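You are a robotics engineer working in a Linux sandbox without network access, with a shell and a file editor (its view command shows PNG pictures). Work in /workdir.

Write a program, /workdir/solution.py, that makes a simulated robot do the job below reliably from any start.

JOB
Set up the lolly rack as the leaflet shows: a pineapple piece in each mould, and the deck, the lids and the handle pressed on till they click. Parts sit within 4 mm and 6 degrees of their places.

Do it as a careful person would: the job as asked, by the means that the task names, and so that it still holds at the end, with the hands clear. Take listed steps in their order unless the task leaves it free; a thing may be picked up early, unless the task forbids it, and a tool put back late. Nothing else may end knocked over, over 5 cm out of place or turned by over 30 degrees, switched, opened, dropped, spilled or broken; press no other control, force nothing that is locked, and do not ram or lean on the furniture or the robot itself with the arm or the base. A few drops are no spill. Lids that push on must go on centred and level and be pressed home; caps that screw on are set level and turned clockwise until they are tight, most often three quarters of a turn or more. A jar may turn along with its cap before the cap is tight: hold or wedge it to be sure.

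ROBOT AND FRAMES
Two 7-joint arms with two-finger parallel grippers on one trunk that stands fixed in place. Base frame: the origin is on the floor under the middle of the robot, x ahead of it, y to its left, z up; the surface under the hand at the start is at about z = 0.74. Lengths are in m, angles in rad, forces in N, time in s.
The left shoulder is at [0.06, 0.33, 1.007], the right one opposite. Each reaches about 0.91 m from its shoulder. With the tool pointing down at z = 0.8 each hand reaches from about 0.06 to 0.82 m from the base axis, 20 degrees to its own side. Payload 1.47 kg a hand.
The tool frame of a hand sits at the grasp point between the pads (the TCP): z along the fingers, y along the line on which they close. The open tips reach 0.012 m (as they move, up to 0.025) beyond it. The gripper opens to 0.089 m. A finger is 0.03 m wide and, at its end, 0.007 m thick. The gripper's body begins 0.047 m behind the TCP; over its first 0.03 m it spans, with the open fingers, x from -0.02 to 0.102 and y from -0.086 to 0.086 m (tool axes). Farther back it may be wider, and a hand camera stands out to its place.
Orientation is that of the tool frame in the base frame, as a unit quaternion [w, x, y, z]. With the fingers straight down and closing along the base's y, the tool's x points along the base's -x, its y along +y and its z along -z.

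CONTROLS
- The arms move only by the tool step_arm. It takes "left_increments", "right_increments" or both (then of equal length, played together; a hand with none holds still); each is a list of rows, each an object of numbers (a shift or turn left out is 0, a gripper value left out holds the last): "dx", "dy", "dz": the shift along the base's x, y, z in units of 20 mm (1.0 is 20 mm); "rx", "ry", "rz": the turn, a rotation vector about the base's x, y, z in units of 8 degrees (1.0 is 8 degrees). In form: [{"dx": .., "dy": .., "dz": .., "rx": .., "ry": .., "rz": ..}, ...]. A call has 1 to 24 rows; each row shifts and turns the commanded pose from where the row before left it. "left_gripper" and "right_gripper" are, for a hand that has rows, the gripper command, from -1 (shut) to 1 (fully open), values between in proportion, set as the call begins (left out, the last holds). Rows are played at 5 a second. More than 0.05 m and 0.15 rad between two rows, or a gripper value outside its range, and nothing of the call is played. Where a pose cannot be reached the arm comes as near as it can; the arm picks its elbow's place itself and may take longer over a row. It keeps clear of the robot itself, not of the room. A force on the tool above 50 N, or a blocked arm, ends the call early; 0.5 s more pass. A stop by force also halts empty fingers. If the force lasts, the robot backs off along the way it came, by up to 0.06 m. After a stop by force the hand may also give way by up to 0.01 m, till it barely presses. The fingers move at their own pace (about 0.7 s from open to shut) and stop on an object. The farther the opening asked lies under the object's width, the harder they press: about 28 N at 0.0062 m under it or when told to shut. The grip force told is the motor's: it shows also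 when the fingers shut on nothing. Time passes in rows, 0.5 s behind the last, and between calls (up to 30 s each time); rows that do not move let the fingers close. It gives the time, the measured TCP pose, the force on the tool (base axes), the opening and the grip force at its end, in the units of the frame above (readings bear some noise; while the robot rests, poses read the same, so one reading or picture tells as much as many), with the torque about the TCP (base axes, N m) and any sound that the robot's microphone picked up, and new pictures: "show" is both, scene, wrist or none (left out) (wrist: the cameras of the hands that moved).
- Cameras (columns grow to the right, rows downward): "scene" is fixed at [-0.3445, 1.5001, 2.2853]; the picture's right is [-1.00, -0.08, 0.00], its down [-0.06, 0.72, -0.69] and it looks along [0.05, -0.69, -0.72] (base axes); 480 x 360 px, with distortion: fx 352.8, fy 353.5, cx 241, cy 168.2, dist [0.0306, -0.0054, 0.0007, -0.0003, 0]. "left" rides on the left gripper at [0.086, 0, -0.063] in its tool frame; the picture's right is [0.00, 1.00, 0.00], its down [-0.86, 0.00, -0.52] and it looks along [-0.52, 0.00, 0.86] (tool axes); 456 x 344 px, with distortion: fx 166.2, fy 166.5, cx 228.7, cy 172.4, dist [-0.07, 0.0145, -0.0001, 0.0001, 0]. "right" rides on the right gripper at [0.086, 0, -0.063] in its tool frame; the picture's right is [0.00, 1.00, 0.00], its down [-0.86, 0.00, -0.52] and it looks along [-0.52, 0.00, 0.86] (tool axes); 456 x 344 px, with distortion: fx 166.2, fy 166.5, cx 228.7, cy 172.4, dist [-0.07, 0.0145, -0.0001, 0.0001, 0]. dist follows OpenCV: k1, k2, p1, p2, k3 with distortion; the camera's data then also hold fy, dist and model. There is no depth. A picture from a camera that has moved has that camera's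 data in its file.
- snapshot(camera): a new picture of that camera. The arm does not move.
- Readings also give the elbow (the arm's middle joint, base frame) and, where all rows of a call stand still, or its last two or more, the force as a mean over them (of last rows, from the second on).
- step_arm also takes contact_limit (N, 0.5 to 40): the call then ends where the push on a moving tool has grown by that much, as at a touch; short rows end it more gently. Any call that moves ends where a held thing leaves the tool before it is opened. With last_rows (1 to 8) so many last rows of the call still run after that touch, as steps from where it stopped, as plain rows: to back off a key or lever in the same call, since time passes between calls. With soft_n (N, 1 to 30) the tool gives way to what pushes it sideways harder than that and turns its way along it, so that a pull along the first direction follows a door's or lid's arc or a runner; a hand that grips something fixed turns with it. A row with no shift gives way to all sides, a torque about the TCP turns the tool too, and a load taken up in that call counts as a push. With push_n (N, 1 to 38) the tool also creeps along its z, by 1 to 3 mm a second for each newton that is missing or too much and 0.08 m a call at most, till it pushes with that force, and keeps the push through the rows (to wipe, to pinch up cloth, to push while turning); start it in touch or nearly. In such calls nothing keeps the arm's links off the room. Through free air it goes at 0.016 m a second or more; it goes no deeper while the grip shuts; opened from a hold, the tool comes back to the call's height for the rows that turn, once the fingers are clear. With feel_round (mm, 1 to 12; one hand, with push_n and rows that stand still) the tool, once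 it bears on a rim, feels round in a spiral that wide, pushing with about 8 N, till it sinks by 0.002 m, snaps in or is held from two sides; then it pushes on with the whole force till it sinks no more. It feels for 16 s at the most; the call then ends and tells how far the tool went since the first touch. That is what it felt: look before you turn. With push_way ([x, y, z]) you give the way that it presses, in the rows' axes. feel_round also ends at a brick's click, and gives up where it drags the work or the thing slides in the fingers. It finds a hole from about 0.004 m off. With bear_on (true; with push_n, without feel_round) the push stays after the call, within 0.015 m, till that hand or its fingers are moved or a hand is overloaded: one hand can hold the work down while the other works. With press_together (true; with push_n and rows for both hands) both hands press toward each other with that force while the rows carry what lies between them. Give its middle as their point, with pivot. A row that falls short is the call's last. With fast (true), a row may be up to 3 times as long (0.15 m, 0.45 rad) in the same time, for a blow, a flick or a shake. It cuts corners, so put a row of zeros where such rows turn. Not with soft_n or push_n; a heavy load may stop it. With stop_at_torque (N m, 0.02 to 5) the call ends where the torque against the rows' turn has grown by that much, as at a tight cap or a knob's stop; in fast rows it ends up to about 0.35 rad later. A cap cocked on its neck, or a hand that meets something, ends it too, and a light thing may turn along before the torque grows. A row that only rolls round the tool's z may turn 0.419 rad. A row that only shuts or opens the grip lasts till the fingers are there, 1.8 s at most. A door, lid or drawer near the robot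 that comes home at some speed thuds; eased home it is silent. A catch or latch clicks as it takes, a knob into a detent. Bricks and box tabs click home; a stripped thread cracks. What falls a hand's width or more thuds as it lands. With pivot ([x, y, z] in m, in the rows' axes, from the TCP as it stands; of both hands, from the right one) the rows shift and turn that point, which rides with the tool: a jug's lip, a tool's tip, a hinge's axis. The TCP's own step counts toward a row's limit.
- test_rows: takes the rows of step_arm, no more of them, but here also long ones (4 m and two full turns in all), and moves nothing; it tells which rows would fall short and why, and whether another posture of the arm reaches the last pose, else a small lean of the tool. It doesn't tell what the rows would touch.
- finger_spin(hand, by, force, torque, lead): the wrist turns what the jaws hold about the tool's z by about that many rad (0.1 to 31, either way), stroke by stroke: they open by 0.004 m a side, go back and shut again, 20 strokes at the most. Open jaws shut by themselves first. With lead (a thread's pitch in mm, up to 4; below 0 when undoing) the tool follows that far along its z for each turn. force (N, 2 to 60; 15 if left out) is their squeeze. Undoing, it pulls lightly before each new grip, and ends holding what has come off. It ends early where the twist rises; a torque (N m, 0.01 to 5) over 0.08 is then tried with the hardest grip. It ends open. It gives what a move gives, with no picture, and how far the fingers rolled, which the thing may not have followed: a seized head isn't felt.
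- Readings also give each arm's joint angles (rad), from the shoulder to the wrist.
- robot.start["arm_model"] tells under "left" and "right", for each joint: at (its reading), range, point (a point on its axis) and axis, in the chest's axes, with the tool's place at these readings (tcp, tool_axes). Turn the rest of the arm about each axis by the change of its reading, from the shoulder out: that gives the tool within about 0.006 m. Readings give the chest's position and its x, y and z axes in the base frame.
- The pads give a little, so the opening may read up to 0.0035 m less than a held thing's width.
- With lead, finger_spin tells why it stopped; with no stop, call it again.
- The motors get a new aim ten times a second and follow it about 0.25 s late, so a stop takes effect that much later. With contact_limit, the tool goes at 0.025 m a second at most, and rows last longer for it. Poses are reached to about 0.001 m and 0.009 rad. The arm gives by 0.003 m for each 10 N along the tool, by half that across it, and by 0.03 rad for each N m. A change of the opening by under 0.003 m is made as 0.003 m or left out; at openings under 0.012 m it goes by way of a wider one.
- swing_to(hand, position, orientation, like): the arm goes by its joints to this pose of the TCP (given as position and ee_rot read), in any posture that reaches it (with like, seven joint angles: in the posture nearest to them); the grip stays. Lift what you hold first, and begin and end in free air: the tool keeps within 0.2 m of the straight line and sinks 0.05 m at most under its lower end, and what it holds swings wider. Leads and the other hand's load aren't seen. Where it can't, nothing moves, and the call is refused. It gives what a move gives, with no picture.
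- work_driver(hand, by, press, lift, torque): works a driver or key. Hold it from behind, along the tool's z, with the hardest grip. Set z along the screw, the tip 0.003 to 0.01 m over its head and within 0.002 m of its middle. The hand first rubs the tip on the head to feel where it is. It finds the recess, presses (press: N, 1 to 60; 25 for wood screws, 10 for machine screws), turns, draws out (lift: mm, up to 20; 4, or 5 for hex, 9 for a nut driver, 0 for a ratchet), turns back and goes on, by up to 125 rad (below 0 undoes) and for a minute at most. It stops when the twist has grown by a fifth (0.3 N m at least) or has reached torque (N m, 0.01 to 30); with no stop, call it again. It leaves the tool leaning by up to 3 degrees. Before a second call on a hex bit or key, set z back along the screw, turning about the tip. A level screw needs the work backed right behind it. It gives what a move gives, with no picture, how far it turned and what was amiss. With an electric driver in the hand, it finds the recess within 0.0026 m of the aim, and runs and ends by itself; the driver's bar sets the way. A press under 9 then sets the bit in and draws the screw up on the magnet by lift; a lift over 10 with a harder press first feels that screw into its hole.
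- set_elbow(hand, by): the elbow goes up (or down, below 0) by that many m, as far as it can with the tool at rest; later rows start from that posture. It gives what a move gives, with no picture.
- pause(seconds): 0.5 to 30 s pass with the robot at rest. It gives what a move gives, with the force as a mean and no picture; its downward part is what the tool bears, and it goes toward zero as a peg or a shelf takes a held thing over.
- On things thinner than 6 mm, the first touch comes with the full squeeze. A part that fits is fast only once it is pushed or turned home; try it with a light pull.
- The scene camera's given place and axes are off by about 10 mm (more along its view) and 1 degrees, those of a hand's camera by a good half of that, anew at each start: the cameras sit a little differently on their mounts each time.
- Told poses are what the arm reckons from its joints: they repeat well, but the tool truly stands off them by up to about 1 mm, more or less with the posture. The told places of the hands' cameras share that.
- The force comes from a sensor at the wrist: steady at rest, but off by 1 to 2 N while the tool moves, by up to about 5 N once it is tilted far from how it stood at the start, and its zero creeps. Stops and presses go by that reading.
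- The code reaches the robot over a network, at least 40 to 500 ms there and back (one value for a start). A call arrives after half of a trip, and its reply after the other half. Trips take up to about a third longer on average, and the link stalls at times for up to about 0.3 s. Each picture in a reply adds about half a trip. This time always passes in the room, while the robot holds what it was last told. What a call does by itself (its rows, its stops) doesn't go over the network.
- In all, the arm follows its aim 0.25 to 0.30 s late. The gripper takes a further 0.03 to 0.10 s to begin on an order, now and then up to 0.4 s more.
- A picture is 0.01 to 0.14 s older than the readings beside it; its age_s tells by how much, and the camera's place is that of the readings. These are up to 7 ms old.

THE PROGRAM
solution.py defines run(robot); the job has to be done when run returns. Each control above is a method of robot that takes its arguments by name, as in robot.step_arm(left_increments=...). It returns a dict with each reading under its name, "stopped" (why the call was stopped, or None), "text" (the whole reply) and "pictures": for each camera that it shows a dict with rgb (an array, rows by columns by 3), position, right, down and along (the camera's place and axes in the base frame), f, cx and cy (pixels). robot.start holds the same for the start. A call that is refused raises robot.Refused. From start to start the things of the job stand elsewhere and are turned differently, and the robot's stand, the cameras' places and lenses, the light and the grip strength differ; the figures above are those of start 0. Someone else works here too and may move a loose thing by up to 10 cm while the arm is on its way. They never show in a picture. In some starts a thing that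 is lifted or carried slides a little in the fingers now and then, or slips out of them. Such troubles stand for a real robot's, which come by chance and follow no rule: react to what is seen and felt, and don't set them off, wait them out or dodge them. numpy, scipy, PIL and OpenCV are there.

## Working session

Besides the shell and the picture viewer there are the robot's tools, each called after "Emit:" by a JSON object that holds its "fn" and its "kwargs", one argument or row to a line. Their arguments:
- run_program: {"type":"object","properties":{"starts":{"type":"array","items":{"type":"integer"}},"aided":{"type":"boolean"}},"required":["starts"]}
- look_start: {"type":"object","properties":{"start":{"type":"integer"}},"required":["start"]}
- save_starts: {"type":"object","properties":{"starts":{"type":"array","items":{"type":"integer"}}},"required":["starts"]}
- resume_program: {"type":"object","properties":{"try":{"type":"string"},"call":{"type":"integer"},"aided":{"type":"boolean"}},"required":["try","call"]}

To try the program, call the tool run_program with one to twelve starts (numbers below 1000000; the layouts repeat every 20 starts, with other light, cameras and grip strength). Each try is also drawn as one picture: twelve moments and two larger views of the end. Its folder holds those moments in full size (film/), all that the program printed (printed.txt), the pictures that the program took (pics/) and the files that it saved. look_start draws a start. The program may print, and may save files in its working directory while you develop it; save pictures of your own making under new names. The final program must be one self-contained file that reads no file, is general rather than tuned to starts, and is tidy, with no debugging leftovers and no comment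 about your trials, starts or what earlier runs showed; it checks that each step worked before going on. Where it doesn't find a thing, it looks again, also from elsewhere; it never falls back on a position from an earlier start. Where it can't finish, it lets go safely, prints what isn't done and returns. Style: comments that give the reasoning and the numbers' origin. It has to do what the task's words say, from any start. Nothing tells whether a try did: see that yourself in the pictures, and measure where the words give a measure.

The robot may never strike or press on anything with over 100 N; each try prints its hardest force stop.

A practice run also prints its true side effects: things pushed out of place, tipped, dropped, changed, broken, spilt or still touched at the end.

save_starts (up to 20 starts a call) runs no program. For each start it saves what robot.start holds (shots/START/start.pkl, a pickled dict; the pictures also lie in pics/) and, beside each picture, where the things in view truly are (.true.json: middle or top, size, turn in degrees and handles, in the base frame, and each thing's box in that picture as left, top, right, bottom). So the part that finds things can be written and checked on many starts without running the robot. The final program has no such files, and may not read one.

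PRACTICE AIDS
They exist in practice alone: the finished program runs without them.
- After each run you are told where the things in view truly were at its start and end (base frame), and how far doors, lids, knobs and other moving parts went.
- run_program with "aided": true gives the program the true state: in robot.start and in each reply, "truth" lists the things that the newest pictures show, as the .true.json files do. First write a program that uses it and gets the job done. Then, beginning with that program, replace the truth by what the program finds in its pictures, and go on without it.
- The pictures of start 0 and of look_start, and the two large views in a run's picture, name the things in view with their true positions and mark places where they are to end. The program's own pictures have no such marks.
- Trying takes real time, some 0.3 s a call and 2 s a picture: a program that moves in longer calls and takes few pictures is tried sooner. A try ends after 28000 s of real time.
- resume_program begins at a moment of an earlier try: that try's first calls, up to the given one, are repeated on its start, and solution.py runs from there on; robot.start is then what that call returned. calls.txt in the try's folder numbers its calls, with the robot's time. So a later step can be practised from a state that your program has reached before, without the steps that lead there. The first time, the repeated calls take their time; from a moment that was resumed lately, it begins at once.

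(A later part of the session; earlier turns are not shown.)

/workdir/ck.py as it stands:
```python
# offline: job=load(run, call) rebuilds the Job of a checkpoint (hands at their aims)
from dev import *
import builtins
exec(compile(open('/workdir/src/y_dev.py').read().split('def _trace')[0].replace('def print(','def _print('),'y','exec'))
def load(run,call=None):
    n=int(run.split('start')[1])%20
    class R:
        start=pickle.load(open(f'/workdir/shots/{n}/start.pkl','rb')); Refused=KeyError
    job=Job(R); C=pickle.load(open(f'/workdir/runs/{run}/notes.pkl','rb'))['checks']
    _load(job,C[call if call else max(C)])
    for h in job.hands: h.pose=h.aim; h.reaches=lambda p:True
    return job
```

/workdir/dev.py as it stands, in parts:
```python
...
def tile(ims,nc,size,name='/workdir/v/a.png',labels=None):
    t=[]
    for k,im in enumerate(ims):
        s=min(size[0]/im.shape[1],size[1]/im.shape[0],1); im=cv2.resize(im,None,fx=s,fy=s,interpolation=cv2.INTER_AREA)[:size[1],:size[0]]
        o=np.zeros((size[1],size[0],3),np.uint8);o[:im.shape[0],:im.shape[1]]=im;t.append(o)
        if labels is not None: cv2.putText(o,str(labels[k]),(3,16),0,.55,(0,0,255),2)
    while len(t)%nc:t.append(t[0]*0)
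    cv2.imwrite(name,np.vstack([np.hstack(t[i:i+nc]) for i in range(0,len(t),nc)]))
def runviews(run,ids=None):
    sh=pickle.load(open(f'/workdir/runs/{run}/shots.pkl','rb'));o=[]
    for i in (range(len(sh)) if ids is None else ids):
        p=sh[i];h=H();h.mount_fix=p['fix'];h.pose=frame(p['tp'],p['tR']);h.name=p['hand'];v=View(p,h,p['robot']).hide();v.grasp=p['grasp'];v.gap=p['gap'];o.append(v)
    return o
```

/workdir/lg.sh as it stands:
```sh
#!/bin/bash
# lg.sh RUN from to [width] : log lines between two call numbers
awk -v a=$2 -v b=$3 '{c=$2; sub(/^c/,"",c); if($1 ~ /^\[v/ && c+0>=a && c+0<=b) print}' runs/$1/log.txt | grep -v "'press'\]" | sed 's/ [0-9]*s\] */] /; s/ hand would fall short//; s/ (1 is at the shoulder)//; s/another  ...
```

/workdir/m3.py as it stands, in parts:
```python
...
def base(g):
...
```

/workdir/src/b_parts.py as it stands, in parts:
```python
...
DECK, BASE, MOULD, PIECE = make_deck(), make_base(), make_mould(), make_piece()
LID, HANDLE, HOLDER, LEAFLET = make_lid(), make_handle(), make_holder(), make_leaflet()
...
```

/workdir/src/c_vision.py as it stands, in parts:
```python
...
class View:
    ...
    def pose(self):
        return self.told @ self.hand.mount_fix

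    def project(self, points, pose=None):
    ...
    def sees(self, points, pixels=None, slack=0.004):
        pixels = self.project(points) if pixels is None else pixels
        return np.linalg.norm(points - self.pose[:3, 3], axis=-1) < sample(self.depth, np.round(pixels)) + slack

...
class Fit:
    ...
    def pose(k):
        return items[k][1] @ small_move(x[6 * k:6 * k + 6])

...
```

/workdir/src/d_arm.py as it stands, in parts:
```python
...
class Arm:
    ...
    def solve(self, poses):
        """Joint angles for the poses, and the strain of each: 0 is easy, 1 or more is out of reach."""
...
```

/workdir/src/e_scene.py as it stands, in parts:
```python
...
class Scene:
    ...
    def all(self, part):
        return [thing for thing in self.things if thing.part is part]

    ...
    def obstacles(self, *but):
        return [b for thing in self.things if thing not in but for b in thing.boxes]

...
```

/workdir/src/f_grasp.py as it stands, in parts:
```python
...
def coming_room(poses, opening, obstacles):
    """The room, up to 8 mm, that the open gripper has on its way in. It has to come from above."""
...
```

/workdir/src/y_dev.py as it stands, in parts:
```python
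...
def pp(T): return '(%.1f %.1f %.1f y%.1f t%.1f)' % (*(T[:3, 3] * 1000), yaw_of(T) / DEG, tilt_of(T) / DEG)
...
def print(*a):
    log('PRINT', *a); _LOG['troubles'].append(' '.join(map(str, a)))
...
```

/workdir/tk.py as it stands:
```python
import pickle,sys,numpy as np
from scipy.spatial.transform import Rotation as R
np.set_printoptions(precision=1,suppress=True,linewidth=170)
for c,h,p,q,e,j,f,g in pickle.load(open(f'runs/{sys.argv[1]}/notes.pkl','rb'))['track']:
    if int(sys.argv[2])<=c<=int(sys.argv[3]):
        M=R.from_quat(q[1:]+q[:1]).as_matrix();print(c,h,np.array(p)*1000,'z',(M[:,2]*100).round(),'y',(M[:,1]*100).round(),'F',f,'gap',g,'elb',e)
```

View /workdir/v/a.png

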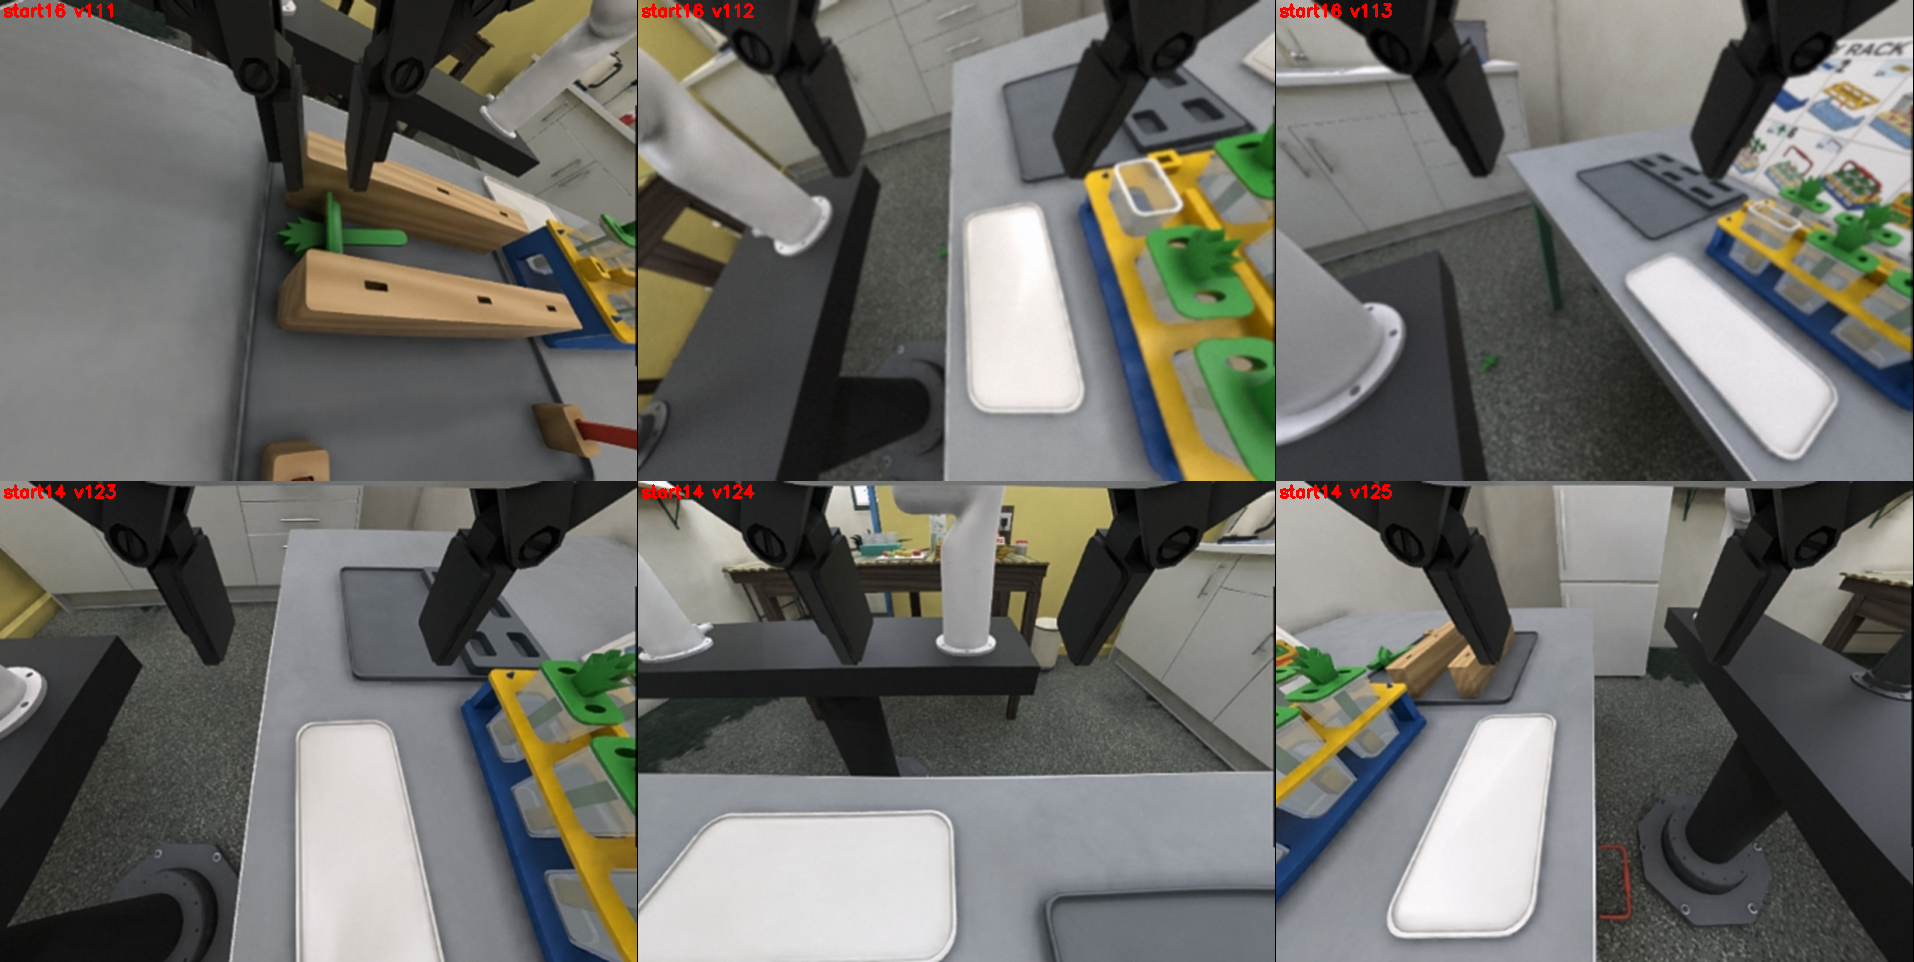

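```bash
cd /workdir; grep -E " take |set_aside|PRINT|put " runs/018_start1/log.txt | sed 's/ [0-9]*s\] */] /' | grep -v "fit#\|pinch" | cut -c1-130 | sed -n '3,18p'; cat > t19.py <<'E'
from ck import *
C=pickle.load(open('runs/018_start1/notes.pkl','rb'))['checks']
job=load('018_start1',max(C))
print('leaflet',pp(job.all(LEAFLET)[0].pose),'base',pp(job.base.pose))
goals=job.goals(MOULD);print([pp(g) for g in goals])
for h in job.hands:
  for g in MOULD.grips:
    P=goals[0]@g.poses
    for name,ob in (('all',job.obstacles()),('noleaf',job.obstacles(*job.all(LEAFLET)))):
        print(h.name,int(g.width*1000),name,(coming_room(P,g.opening,ob)*1000).round().astype(int)[:26].tolist())
    print('   strain',(h.arm.solve(P)[1]*10).round().astype(int).tolist())
  break
E
python t19.py; ./lg.sh 018_start7 146 160 150 | tail -6
```

```text
[v35 c149] PRINT starting over: the rack was not where it had been
[v35 c149] put left (722.4 129.7 797.3 y-92.1 t0.1) tilt 0
[v42 c192] take left (847.2 468.8 825.8 y-174.7 t0.1) final g0 w32 cost 0.6 tilt 39 out [  0.   0. 100.]
[v43 c201] put left (688.9 198.9 832.4 y87.9 t0.1) tilt 39
[v45 c210] take left (737.2 533.2 829.9 y-90.0 t0.0) final g1 w54 cost 1.6 tilt 19 out [  0.   0. 100.]
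[v46 c218] put left (682.7 66.2 832.1 y-92.2 t0.1) tilt 20
[v48 c229] take left (737.3 451.1 829.3 y-90.0 t0.0) final g1 w54 cost 1.6 tilt 19 out [  0.   0. 100.]
[v49 c238] put left (760.2 198.7 832.0 y-92.2 t0.1) tilt 20
[v51 c247] take left (677.1 533.1 829.8 y-89.8 t0.1) final g0 w32 cost 0.2 tilt 19 out [  0.   0. 100.]
[v52 c255] put left (686.3 133.9 832.0 y88.0 t0.2) tilt 20
[v54 c266] take left (677.2 450.9 829.4 y-89.9 t0.1) final g1 w54 cost 1.8 tilt 30 out [  0.   0. 100.]
[v55 c275] put left (756.4 63.3 831.7 y-92.0 t0.2) tilt 30
[v57 c284] take left (677.2 368.7 828.9 y-90.0 t0.1) final g0 w32 cost 0.0 tilt 0 out [  0.   0. 100.]
[v58 c292] set_aside left mould
[v62 c310] take left (579.3 402.1 829.8 y-90.0 t0.0) final g0 w32 cost 0.0 tilt 0 out [  0.   0. 100.]
[v63 c318] set_aside left mould
leaflet (816.0 199.0 740.0 y-90.0 t0.0) base (722.0 132.0 740.9 y-91.8 t0.2)
['(758.1 130.7 831.8 y-91.8 t0.2)', '(758.1 130.7 831.8 y88.2 t0.2)']
left 32 all [-23, -2, -10, -1, -2, 1, 3, 3, 4, 4, 4, 4, 4, 4, 4, 4, 4, 4, 3, 3, 1, -2, -1, -10, -2, -23]
left 32 noleaf [-23, -2, -10, -1, -2, 1, 3, 3, 4, 4, 4, 4, 4, 4, 4, 4, 4, 4, 3, 3, 1, -2, -1, -10, -2, -23]
   strain [10, 10, 9, 9, 9, 9, 10, 10, 10, 10, 10, 10, 10, 10, 10, 10, 10, 10, 10, 10, 10, 10, 10, 10, 10, 10]
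left 54 all [-87, -87, -40, -40, -22, -5, -10, -5, -5, -5, -4, -4, -2, -2, -4, -4, -5, -5, -5, -5, -5, -5, -5, -5, -5, -12]
left 54 noleaf [-5, -5, -5, -5, -5, -5, -5, -5, -5, -5, -4, -4, -2, -2, -4, -4, -5, -5, -5, -5, -5, -5, -5, -5, -5, -12]
   strain [10, 10, 10, 10, 10, 10, 10, 10, 10, 10, 10, 10, 10, 10, 7, 9, 2, 8, 0, 7, 0, 5, 0, 9, 10, 10]
[v32 c150] take left (777.0 470.4 825.8 y-119.2 t0.2) final g0 w32 cost 0.6 tilt 39 out [  0.   0. 100.]
[v33 c155] fit#34 take mould (777.1 472.2 825.7 y-119.3 t0.2) [-1.6, -0.8, -0.1, 0.0, 0.0, -0.2] 1.00 42
[v33 c158] ['take', 'pinch'] left [773.8, 465.4, 834.6] F [-0.1, -0.7, -0.1] [0.07, 0.01, 0.03] gap 0.0319 28.0  
[v33 c159] ['take'] left [773.9, 465.9, 934.8] F [0.1, -0.6, -0.1] [0.06, 0.01, 0.03] gap 0.0 21.3 stopped in row 20 (left hand): the held  
[v33 c159] PRINT starting over: the mould slipped from the left hand
[v33 c159] advance mould open 6 known 5  CHECKPOINT 159
```

```bash
cd /workdir && cat > t20.py <<'E'
from dev import *
V=runviews('018_start7');P=np.array([.816,.544,.764]);o=[]
for n,v in enumerate(V):
    if n<36: continue
    px=v.project(P);d=np.linalg.norm(v.pose[:3,3]-P)
    if v.sees(P[None])[0] and d<.3 and 40<px[0]<416 and 40<px[1]<304:
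        if all(np.linalg.norm(v.pose[:3,3]-w[1].pose[:3,3])>.05 for w in o): o.append((n,v,px,d))
print([(n,round(d,2)) for n,v,px,d in o])
ims=[]
for n,v,px,d in o[:8]:
    r=int(.085/d*166);x,y=px.astype(int);im=np.clip(v.rgb[max(y-r,0):y+r,max(x-r,0):x+r,::-1],0,255).astype('u1');ims.append(cv2.resize(im[::-1,::-1],(380,380),interpolation=cv2.INTER_CUBIC))
tile(ims,4,(380,380),labels=[x[0] for x in o[:8]])
E
python t20.py
```

```text
[(36, np.float64(0.29)), (38, np.float64(0.29)), (41, np.float64(0.26)), (62, np.float64(0.28)), (77, np.float64(0.25)), (78, np.float64(0.23)), (79, np.float64(0.28)), (80, np.float64(0.25)), (83, np.float64(0.26)), (84, np.float64(0.22)), (85, np.float64(0.27))]
```

View /workdir/v/a.png

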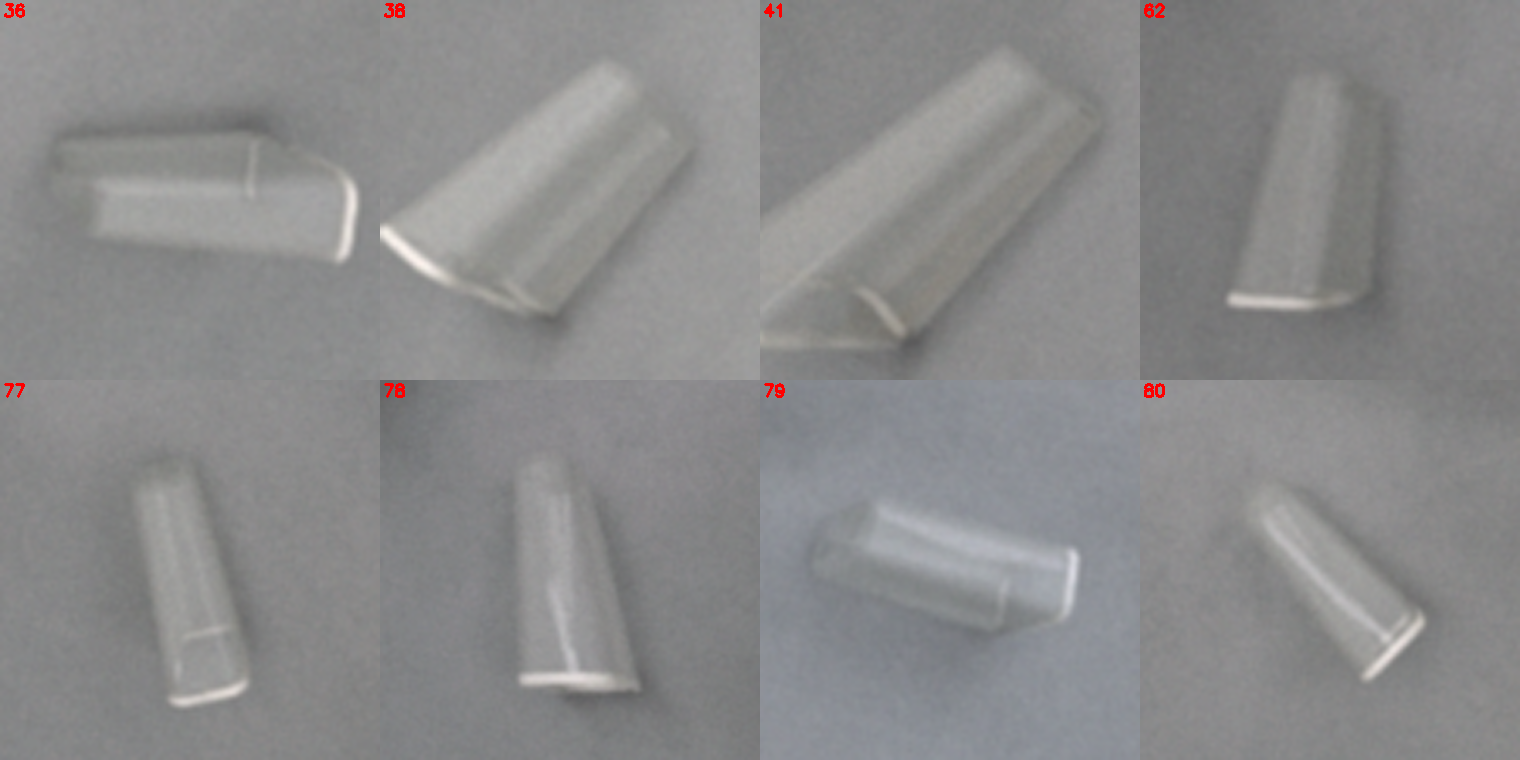

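```bash
cd /workdir && wc -l src/*.py && cat build.sh ed.py
```

```text
   176 src/a_geom.py
   181 src/b_parts.py
   370 src/c_vision.py
   280 src/d_arm.py
   130 src/e_scene.py
   219 src/f_grasp.py
   175 src/g_find.py
   329 src/h_job.py
   117 src/y_dev.py
  1977 total
#!/bin/bash
# build.sh -> final solution ; build.sh dev [x.py] -> with logging (+ extra code) ; build.sh resume RUN CALL [x.py]
cd /workdir
if [ "$1" = dev ]; then cat src/[a-y]_*.py $2 > solution.py
elif [ "$1" = resume ]; then cat src/[a-y]_*.py $4 > solution.py
  python -c "import pickle;print('RESUME = (%d, %r)'%($3,pickle.load(open('runs/$2/notes.pkl','rb'))['checks'][$3]))" >> solution.py
else cat src/[a-x]_*.py > solution.py; fi
python -m py_compile solution.py && wc -l solution.py
def sub(f,a,b,n=1):
    f='/workdir/src/'+f; s=open(f).read(); assert s.count(a)==n,(f,a,s.count(a)); open(f,'w').write(s.replace(a,b))
def span(f,a,b,new):
    f='/workdir/src/'+f; s=open(f).read(); assert s.count(a)==1,(f,a,s.count(a)); i=s.index(a); j=s.index(b,i) if b else len(s); open(f,'w').write(s[:i]+new+s[j:])
```

```bash
cd /workdir && cat src/a_geom.py src/b_parts.py
```

```text
from itertools import product

import numpy as np
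import cv2
from scipy import ndimage
from scipy.spatial.transform import Rotation

MM = 0.001
X, Y, Z = np.eye(3)
DEG = np.pi / 180


def turn(vector):
    return Rotation.from_rotvec(vector).as_matrix()


def turn_of(matrix):
    return Rotation.from_matrix(matrix).as_rotvec()


def unit(v):
    return v / (np.linalg.norm(v, axis=-1, keepdims=True) + 1e-12)


def frame(place=(0, 0, 0), axes=None):
    T = np.eye(4)
    T[:3, 3] = place
    if axes is not None:
        T[:3, :3] = axes
    return T


def level(x, y, z, yaw):
    return frame((x, y, z), turn(Z * yaw))


def inv(T):
    return frame(-T[:3, :3].T @ T[:3, 3], T[:3, :3].T)


def apply(T, points):
    return np.asarray(points) @ T[:3, :3].T + T[:3, 3]


def shifted(T, by):
    return frame(T[:3, 3] + by, T[:3, :3])


def yaw_of(T):
    return np.arctan2(T[1, 0], T[0, 0])


def tilt_of(T):
    return np.arccos(np.clip(T[2, 2], -1, 1))


def apart(A, B):
    """Distance and angle between two poses."""
    return np.linalg.norm(A[:3, 3] - B[:3, 3]), np.linalg.norm(turn_of(A[:3, :3] @ B[:3, :3].T))


HALF_TURN = frame(axes=np.diag([-1.0, -1.0, 1.0]))


def twin_nearest(T, to):
    """Every part looks the same after half a turn about its z; pick the twin nearest to a pose."""
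    return T if T[:3, 0] @ to[:3, 0] + T[:3, 1] @ to[:3, 1] >= 0 else T @ HALF_TURN


def rounded(length, width, radius=0.0, at=(0, 0), along=(6, 4), arc=3):
    """Outline of a rounded rectangle, anticlockwise."""
    corners = []
    for k, (sx, sy) in enumerate([(1, 1), (-1, 1), (-1, -1), (1, -1)]):
        a = (k + np.linspace(0, 1, arc + 1 if radius else 1)) * np.pi / 2
        middle = np.array([sx * (length / 2 - radius), sy * (width / 2 - radius)])
        corners.append(middle + radius * np.c_[np.cos(a), np.sin(a)])
    ring = []
    for k in range(4):
        ring += [corners[k], np.linspace(corners[k][-1], corners[(k + 1) % 4][0], along[k % 2] + 1)[1:-1]]
    return np.vstack(ring) + at


def circle(radius, at=(0, 0), n=10):
    a = np.arange(n) * 2 * np.pi / n
    return radius * np.c_[np.cos(a), np.sin(a)] + at


def divided(corners, n):
    corners = np.asarray(corners, float)
    return np.vstack([np.linspace(a, b, n, endpoint=False) for a, b in zip(corners, np.roll(corners, -1, 0))])


def raised(ring, height, plane='xy'):
    """A flat outline in mm as points in m, in one of a part's planes."""
    order = {'xy': [0, 1, 2], 'xz': [0, 2, 1], 'yz': [2, 0, 1]}[plane]
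    return np.c_[ring, np.full(len(ring), height)][:, order] * MM


class Shape:
    """A part as convex solids and flat plates, with points and tangents along its edges."""

    def __init__(self):
        self.solids, self.faces = [], []
        self.points, self.tangents = np.zeros((0, 3)), np.zeros((0, 3))

    def edges(self, starts, ends):
        self.points = np.vstack([self.points, (starts + ends) / 2])
        self.tangents = np.vstack([self.tangents, unit(ends - starts)])

    def ring(self, ring):
        self.edges(ring, np.roll(ring, -1, 0))

    def solid(self, bottom, top, steps=0):
        self.solids.append(np.vstack([bottom, top]))
        self.ring(bottom)
        self.ring(top)
        for k in range(steps):
            self.edges(bottom + (top - bottom) * k / steps, bottom + (top - bottom) * (k + 1) / steps)
        return self

    def plate(self, rings, low, high, plane='xy', slices=3):
        for height in np.linspace(low, high, slices):
            self.faces.append([raised(ring, height, plane) for ring in rings])
        for ring in self.faces[-1] + self.faces[-slices]:
            self.ring(ring)
        return self


def box(x, y, z, T=np.eye(4)):
    """A box from its spans in mm in the frame T, as (pose of its middle, half sizes)."""
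    spans = np.sort(np.array([x, y, z], float), axis=1) * MM
    return T @ frame(spans.mean(1)), (spans[:, 1] - spans[:, 0]) / 2


def placed(T, boxes):
    return [(T @ pose, half) for pose, half in boxes]


def distance(points, boxes):
    """How far each point is from the nearest box; below 0 inside one."""
    nearest = np.full(points.shape[:-1], 1.0)
    for pose, half in boxes:
        q = np.abs((points - pose[:3, 3]) @ pose[:3, :3]) - half
        outside = np.maximum(q, 0)
        inside = np.minimum(np.maximum(np.maximum(q[..., 0], q[..., 1]), q[..., 2]), 0)
        nearest = np.minimum(nearest, np.sqrt(np.einsum('...i,...i', outside, outside)) + inside)
    return nearest


def clearance(poses, boxes, obstacles, enough=0.03):
    """For each pose of a body made of boxes, the gap to the nearest obstacle, up to `enough` and
    below 0 where they overlap. Two boxes are apart if one of 15 axes separates them."""
    middles = np.reshape(poses, (-1, 1, 4, 4)) @ np.array([pose for pose, _ in boxes])
    halves = np.array([half for _, half in boxes])
    least = np.full(len(middles), enough)
    for pose, half in obstacles:
        offset = (middles[..., :3, 3] - pose[:3, 3]) @ pose[:3, :3]
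        rough = np.linalg.norm(np.maximum(np.abs(offset) - half, 0), axis=-1) - np.linalg.norm(halves, axis=1)
        n, k = np.nonzero(rough < least[:, None])
        if len(n):
            own = middles[n, k, :3, :3].swapaxes(1, 2) @ pose[:3, :3]
            axes = np.hstack([np.broadcast_to(np.eye(3), own.shape), own] + [np.cross(own, e) for e in (X, Y, Z)])
            length = np.linalg.norm(axes, axis=-1)
            gap = (np.abs(axes @ offset[n, k, :, None]) - np.abs(axes @ own.swapaxes(1, 2)) @ halves[k, :, None])
            gap = (gap[..., 0] - np.abs(axes) @ half - 1e-6) / (length + 1e-9)
            np.minimum.at(least, n, gap.max(1))
    return least


def lowest(poses, boxes):
    """For each pose of a body made of boxes, the height of its lowest corner."""
    return np.min([(poses @ pose)[:, 2, 3] - np.abs((poses @ pose)[:, 2, :3]) @ half for pose, half in boxes], 0)


def lattice(x, y, z):
    return np.stack(np.meshgrid(x, y, z, indexing='ij'), -1).reshape(-1, 3)


# ------------------------------------------------------------------------------------------------
# The parts. Sizes are in mm, measured on calibrated close-ups of the set. In each part's frame x
# is its long way and z is up when it is in its place.
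# ------------------------------------------------------------------------------------------------

TABLE = 0.74
TABLE_BOX = box((0, 2000), (-1500, 1500), (-100, 0), frame(Z * TABLE))
CELLS = [(68 * i, 36 * j) for j in (1, -1) for i in (-1, 0, 1)]
DECK_SEAT = 56 * MM             # top of the base's end walls
PEG_TOP = 64 * MM
MOULD_HEIGHT = 85 * MM
RIM_SEAT = 91 * MM              # a mould's rim over the table when it stands in the rack
HOLDER_TOP = 54 * MM
HANDLE_SEAT = 59 * MM           # the legs stand on the deck's plate, in sockets 12 mm deep


class Part(Shape):
    """A shape with its colour, boxes that enclose it, and marks to search for it by: layers of
    (colour, height, points that have this colour, points that have not)."""

    def __init__(self, name, colour):
        super().__init__()
        self.name, self.colour, self.boxes, self.marks, self.grips = name, colour, [], [], []
        self.last_seen = None


def grid_mm(xs, ys):
    return np.array([(x, y) for x in xs for y in ys], float)


def make_deck():
    deck = Part('deck', 'yellow')
    holes = [rounded(51.4, 30, 8, cell, along=(4, 2), arc=2) for cell in CELLS]
    deck.plate([rounded(240, 130, 10, along=(20, 10))] + holes, 0, 3, slices=2)
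    for ring, top in [(rounded(136, 8), 21)] + [(rounded(19, 21, 3, (x, 0), (1, 1)), 15) for x in (-109, 109)]:
        deck.solids.append(np.vstack([raised(ring, 3), raised(ring, top)]))
    deck.boxes = [box((-120, 120), (-65, 65), (0, 3)), box((-68, 68), (-4, 4), (3, 21))]
    deck.boxes += [box((99 * side, 119 * side), (-11, 11), (3, 15)) for side in (-1, 1)]
    deck.marks = [('yellow', 3, grid_mm((-108, -34, 34, 108), (-58, -36, 0, 36, 58)),
                   np.vstack([CELLS, grid_mm((-90, 0, 90), (-77, 77)), grid_mm((-132, 132), (-40, 40))]))]
    return deck


def make_base():
    base = Part('base', 'blue')
    floor = rounded(240, 130, 10, along=(24, 12))
    base.solid(raised(floor, 0), raised(floor, 10))
    for side in (-1, 1):
        for y0, y1, low in [(-57.5, -35, 10), (35, 57.5, 10), (-57.5, 57.5, 39)]:
            ring = rounded(11.4, y1 - y0, at=(112 * side, (y0 + y1) / 2), along=(1, 3 if low == 10 else 12))
            base.solid(raised(ring, low), raised(ring, 54), steps=5 if low == 10 else 1)
        for y in (-46, 46):
            base.solids.append(np.vstack([raised(circle(2.5, (112 * side, y)), 54),
                                          raised(circle(1.5, (112 * side, y)), 64)]))
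        base.boxes.append(box((106 * side, 118 * side), (-58, 58), (0, 60)))
    base.boxes.append(box((-120, 120), (-65, 65), (0, 10)))
    base.marks = [('blue', 10, grid_mm((-100, -50, 0, 50, 100), (-55, 0, 55)), grid_mm((-60, 0, 60), (-80, 80))),
                  ('blue', 54, grid_mm((-112, 112), (-50, -25, 0, 25, 50)), grid_mm((-135, 135), (-30, 30)))]
    return base


def make_mould():
    """Only the white rim of a clear mould shows well; the frame is in the rim's middle."""
    mould = Part('mould', 'rim')
    mould.ring(raised(rounded(52, 30, 7, along=(10, 5), arc=3), -1.5))
    mould.boxes = [box((-27, 27), (-16, 16), (-85, 0))]
    mould.marks = [('rim', 0, rounded(52, 30, 7, along=(5, 2), arc=1),
                    np.vstack([rounded(40, 18, along=(3, 1)), rounded(64, 42, along=(3, 2))]))]
    return mould


def make_piece():
    piece = Part('pineapple piece', 'yellow')
    ring = rounded(24, 12, along=(6, 4))
    piece.solid(raised(ring, 0), raised(ring, 16), steps=3)
    piece.boxes = [box((-12, 12), (-7, 7), (0, 16))]
    piece.marks = [('yellow', 14, grid_mm((-9, -3, 3, 9), (-3, 3)), rounded(46, 36, 14, along=(2, 1), arc=2))]
    return piece


def make_lid():
    """The frame is in the plate's underside, where the lid rests on a mould's rim."""
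    lid = Part('lid', 'green')
    plate = rounded(58, 36, 9, along=(10, 5), arc=4)
    lid.solid(raised(plate, 0), raised(plate, 3))
    lid.solid(raised(rounded(45, 24, 5), -6), raised(rounded(49, 27, 6), 0))
    a = np.linspace(np.pi, 2 * np.pi, 7)
    side = np.linspace(-6, -46, 11)[:-1]
    stick = np.vstack([np.c_[np.full(10, -6), side], np.c_[6 * np.cos(a), 6 * np.sin(a) - 46],
                       np.c_[np.full(10, 6), side[::-1]]])
    lid.solid(raised(stick, -1.2, 'xz'), raised(stick, 1.2, 'xz'))
    half = [(8, 3), (9.5, 13), (14, 24), (7.5, 22), (9, 32), (3.5, 27)]
    lid.plate([divided(half + [(0, 37)] + [(-x, z) for x, z in half[::-1]], 2)], -5, 5, 'xz', slices=6)
    lid.boxes = [box((-29, 29), (-10, 10), (0, 3)), box((-22, 22), (-18, 18), (0, 3)),
                 box((-26.5, 26.5), (-15.5, 15.5), (0, 3)), box((-23, 23), (-12.5, 12.5), (-6, 0)),
                 box((-6, 6), (-1.3, 1.3), (-52, -6)), box((-9.5, 9.5), (-5, 5), (3, 35)),
                 box((-13, 13), (-5, 5), (16, 25))]
    return lid


def make_handle():
    """The frame is midway between the tips of the legs."""
    handle = Part('handle', 'red')
    a = np.linspace(0, np.pi / 2, 5)
    for side in (-1, 1):
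        rails = []
        for out in (-3.6, 3.6):
            path = np.vstack([np.c_[np.full(9, 109 + out), np.linspace(0, 76, 10)[:-1]],
                              np.c_[90 + (19 + out) * np.cos(a), 76 + (19 + out) * np.sin(a)],
                              np.c_[np.linspace(90, 39, 7)[1:], np.full(6, 95 + out)]]) * (side, 1)
            rails += [raised(path, y, 'xz') for y in (-4.9, 4.9)]
        for rail in rails:
            handle.edges(rail[:-1], rail[1:])
        handle.solids += [np.vstack([rail[k:k + 2] for rail in rails]) for k in range(len(rails[0]) - 1)]
        handle.boxes += [box((105 * side, 113 * side), (-5, 5), (0, 86)),
                         box((96 * side, 109 * side), (-5, 5), (82, 97))]
    sleeve = rounded(78, 15, along=(10, 2))
    handle.solid(raised(sleeve, 88), raised(sleeve, 101), steps=2)
    handle.boxes += [box((-98, 98), (-5, 5), (91, 99)), box((-39, 39), (-7.5, 7.5), (88, 101))]
    handle.marks = [('red', 96, grid_mm(range(-100, 101, 20), (0,)), grid_mm((-70, 0, 70), (-25, 25)))]
    return handle


def make_holder():
    """The two slotted bars in which lids stand and the two blocks in which the handle stands."""
    holder = Part('holder', 'wood')
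    for side in (-1, 1):
        bar = rounded(234, 28, at=(0, 45 * side), along=(20, 3))
        block = rounded(25, 25, at=(110 * side, 125), along=(3, 3))
        holder.solid(raised(bar, 4), raised(bar, 54), steps=4).solid(raised(block, 4), raised(block, 27), steps=2)
        holder.boxes += [box((-117, 117), (31 * side, 59 * side), (0, 54)),
                         box((97 * side, 123 * side), (112, 138), (0, 27))]
    holder.boxes.append(box((-135, 135), (-92, 152), (-10, 4)))
    along = (-110, -41, 0, 41, 110)
    holder.marks = [('wood', 54, grid_mm(along, (-53, -37, 37, 53)),
                     np.vstack([grid_mm(along, (-85, 0, 85)), grid_mm((-135, 135), (-45, 45))])),
                    ('wood', 27, grid_mm((-118, -102, 102, 118), (125,)), grid_mm((-60, 60), (125,)))]
    return holder


def make_leaflet():
    """An A3 sheet that leans back by 30 degrees on a prop; it is known by its coloured drawings."""
    leaflet = Part('leaflet', None)
    lean = frame((0, 0, 0.0045), turn(-X * 30 * DEG))
    leaflet.boxes = [box((-212, 212), (0, 5), (0, 303), lean), box((-212, 212), (75, 170), (0, 125))]
    drawings = [('blue', 185, (-175, -150, -125), (-200, -102)), ('blue', 165, (-70, -51, -30), (0, 102)),
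                ('yellow', 211, (-70, -51, -30), (-102, 0)), ('green', 86, (-165, -154, 35, 60), (-102, 0)),
                ('green', 79, (127, 152, 176), (95, 205)), ('green', 51, (127, 152, 176), (95, 205)),
                ('yellow', 90, (115, 140, 165, 190), (95,)), ('yellow', 42, (115, 140, 165, 190), (0,)),
                ('blue', 55, (12, 80, 90), (-5, 102))]
    for colour, up, on, off in drawings:
        _, back, height = apply(lean, Z * up * MM) / MM
        leaflet.marks.append((colour, height, grid_mm(on, (back,)), grid_mm(off, (back,))))
    return leaflet


DECK, BASE, MOULD, PIECE = make_deck(), make_base(), make_mould(), make_piece()
LID, HANDLE, HOLDER, LEAFLET = make_lid(), make_handle(), make_holder(), make_leaflet()

OPEN = 0.0888


def tip_reach(gap):
    """The fingers swing on 55 mm links, so their tips lie 12 mm (open) to 25 mm past the TCP."""
    return np.sqrt(0.055 ** 2 - (gap / 2 - 0.009) ** 2) - 0.030


def gripper_boxes(gap):
    """The gripper in its tool frame: fingers and links first, then palm, body and camera."""
    pad, tip = gap / 2 / MM, tip_reach(gap) / MM
    boxes = []
    for s in (-1, 1):
        boxes += [box((-16, 16), (s * pad, s * (pad + 7)), (tip - 9, tip)),
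                  box((-16, 16), (s * pad, s * (pad + 13)), (tip - 40, tip - 9)),
                  box((-15, 15), (s * (pad + 2), s * (pad + 24)), (tip - 54, tip - 35)),
                  box((-15, 15), (s * (pad + 4), s * (pad + 36)), (tip - 72, tip - 48)),
                  box((-15, 15), (s * 20, s * max(60, pad + 41)), (-100, tip - 68))]
    return boxes + [box((-20, 27), (-54, 54), (-80, -47)), box((-38, 38), (-52, 52), (-290, -72)),
                    box((68, 102), (-24, 24), (-100, -47))]
```

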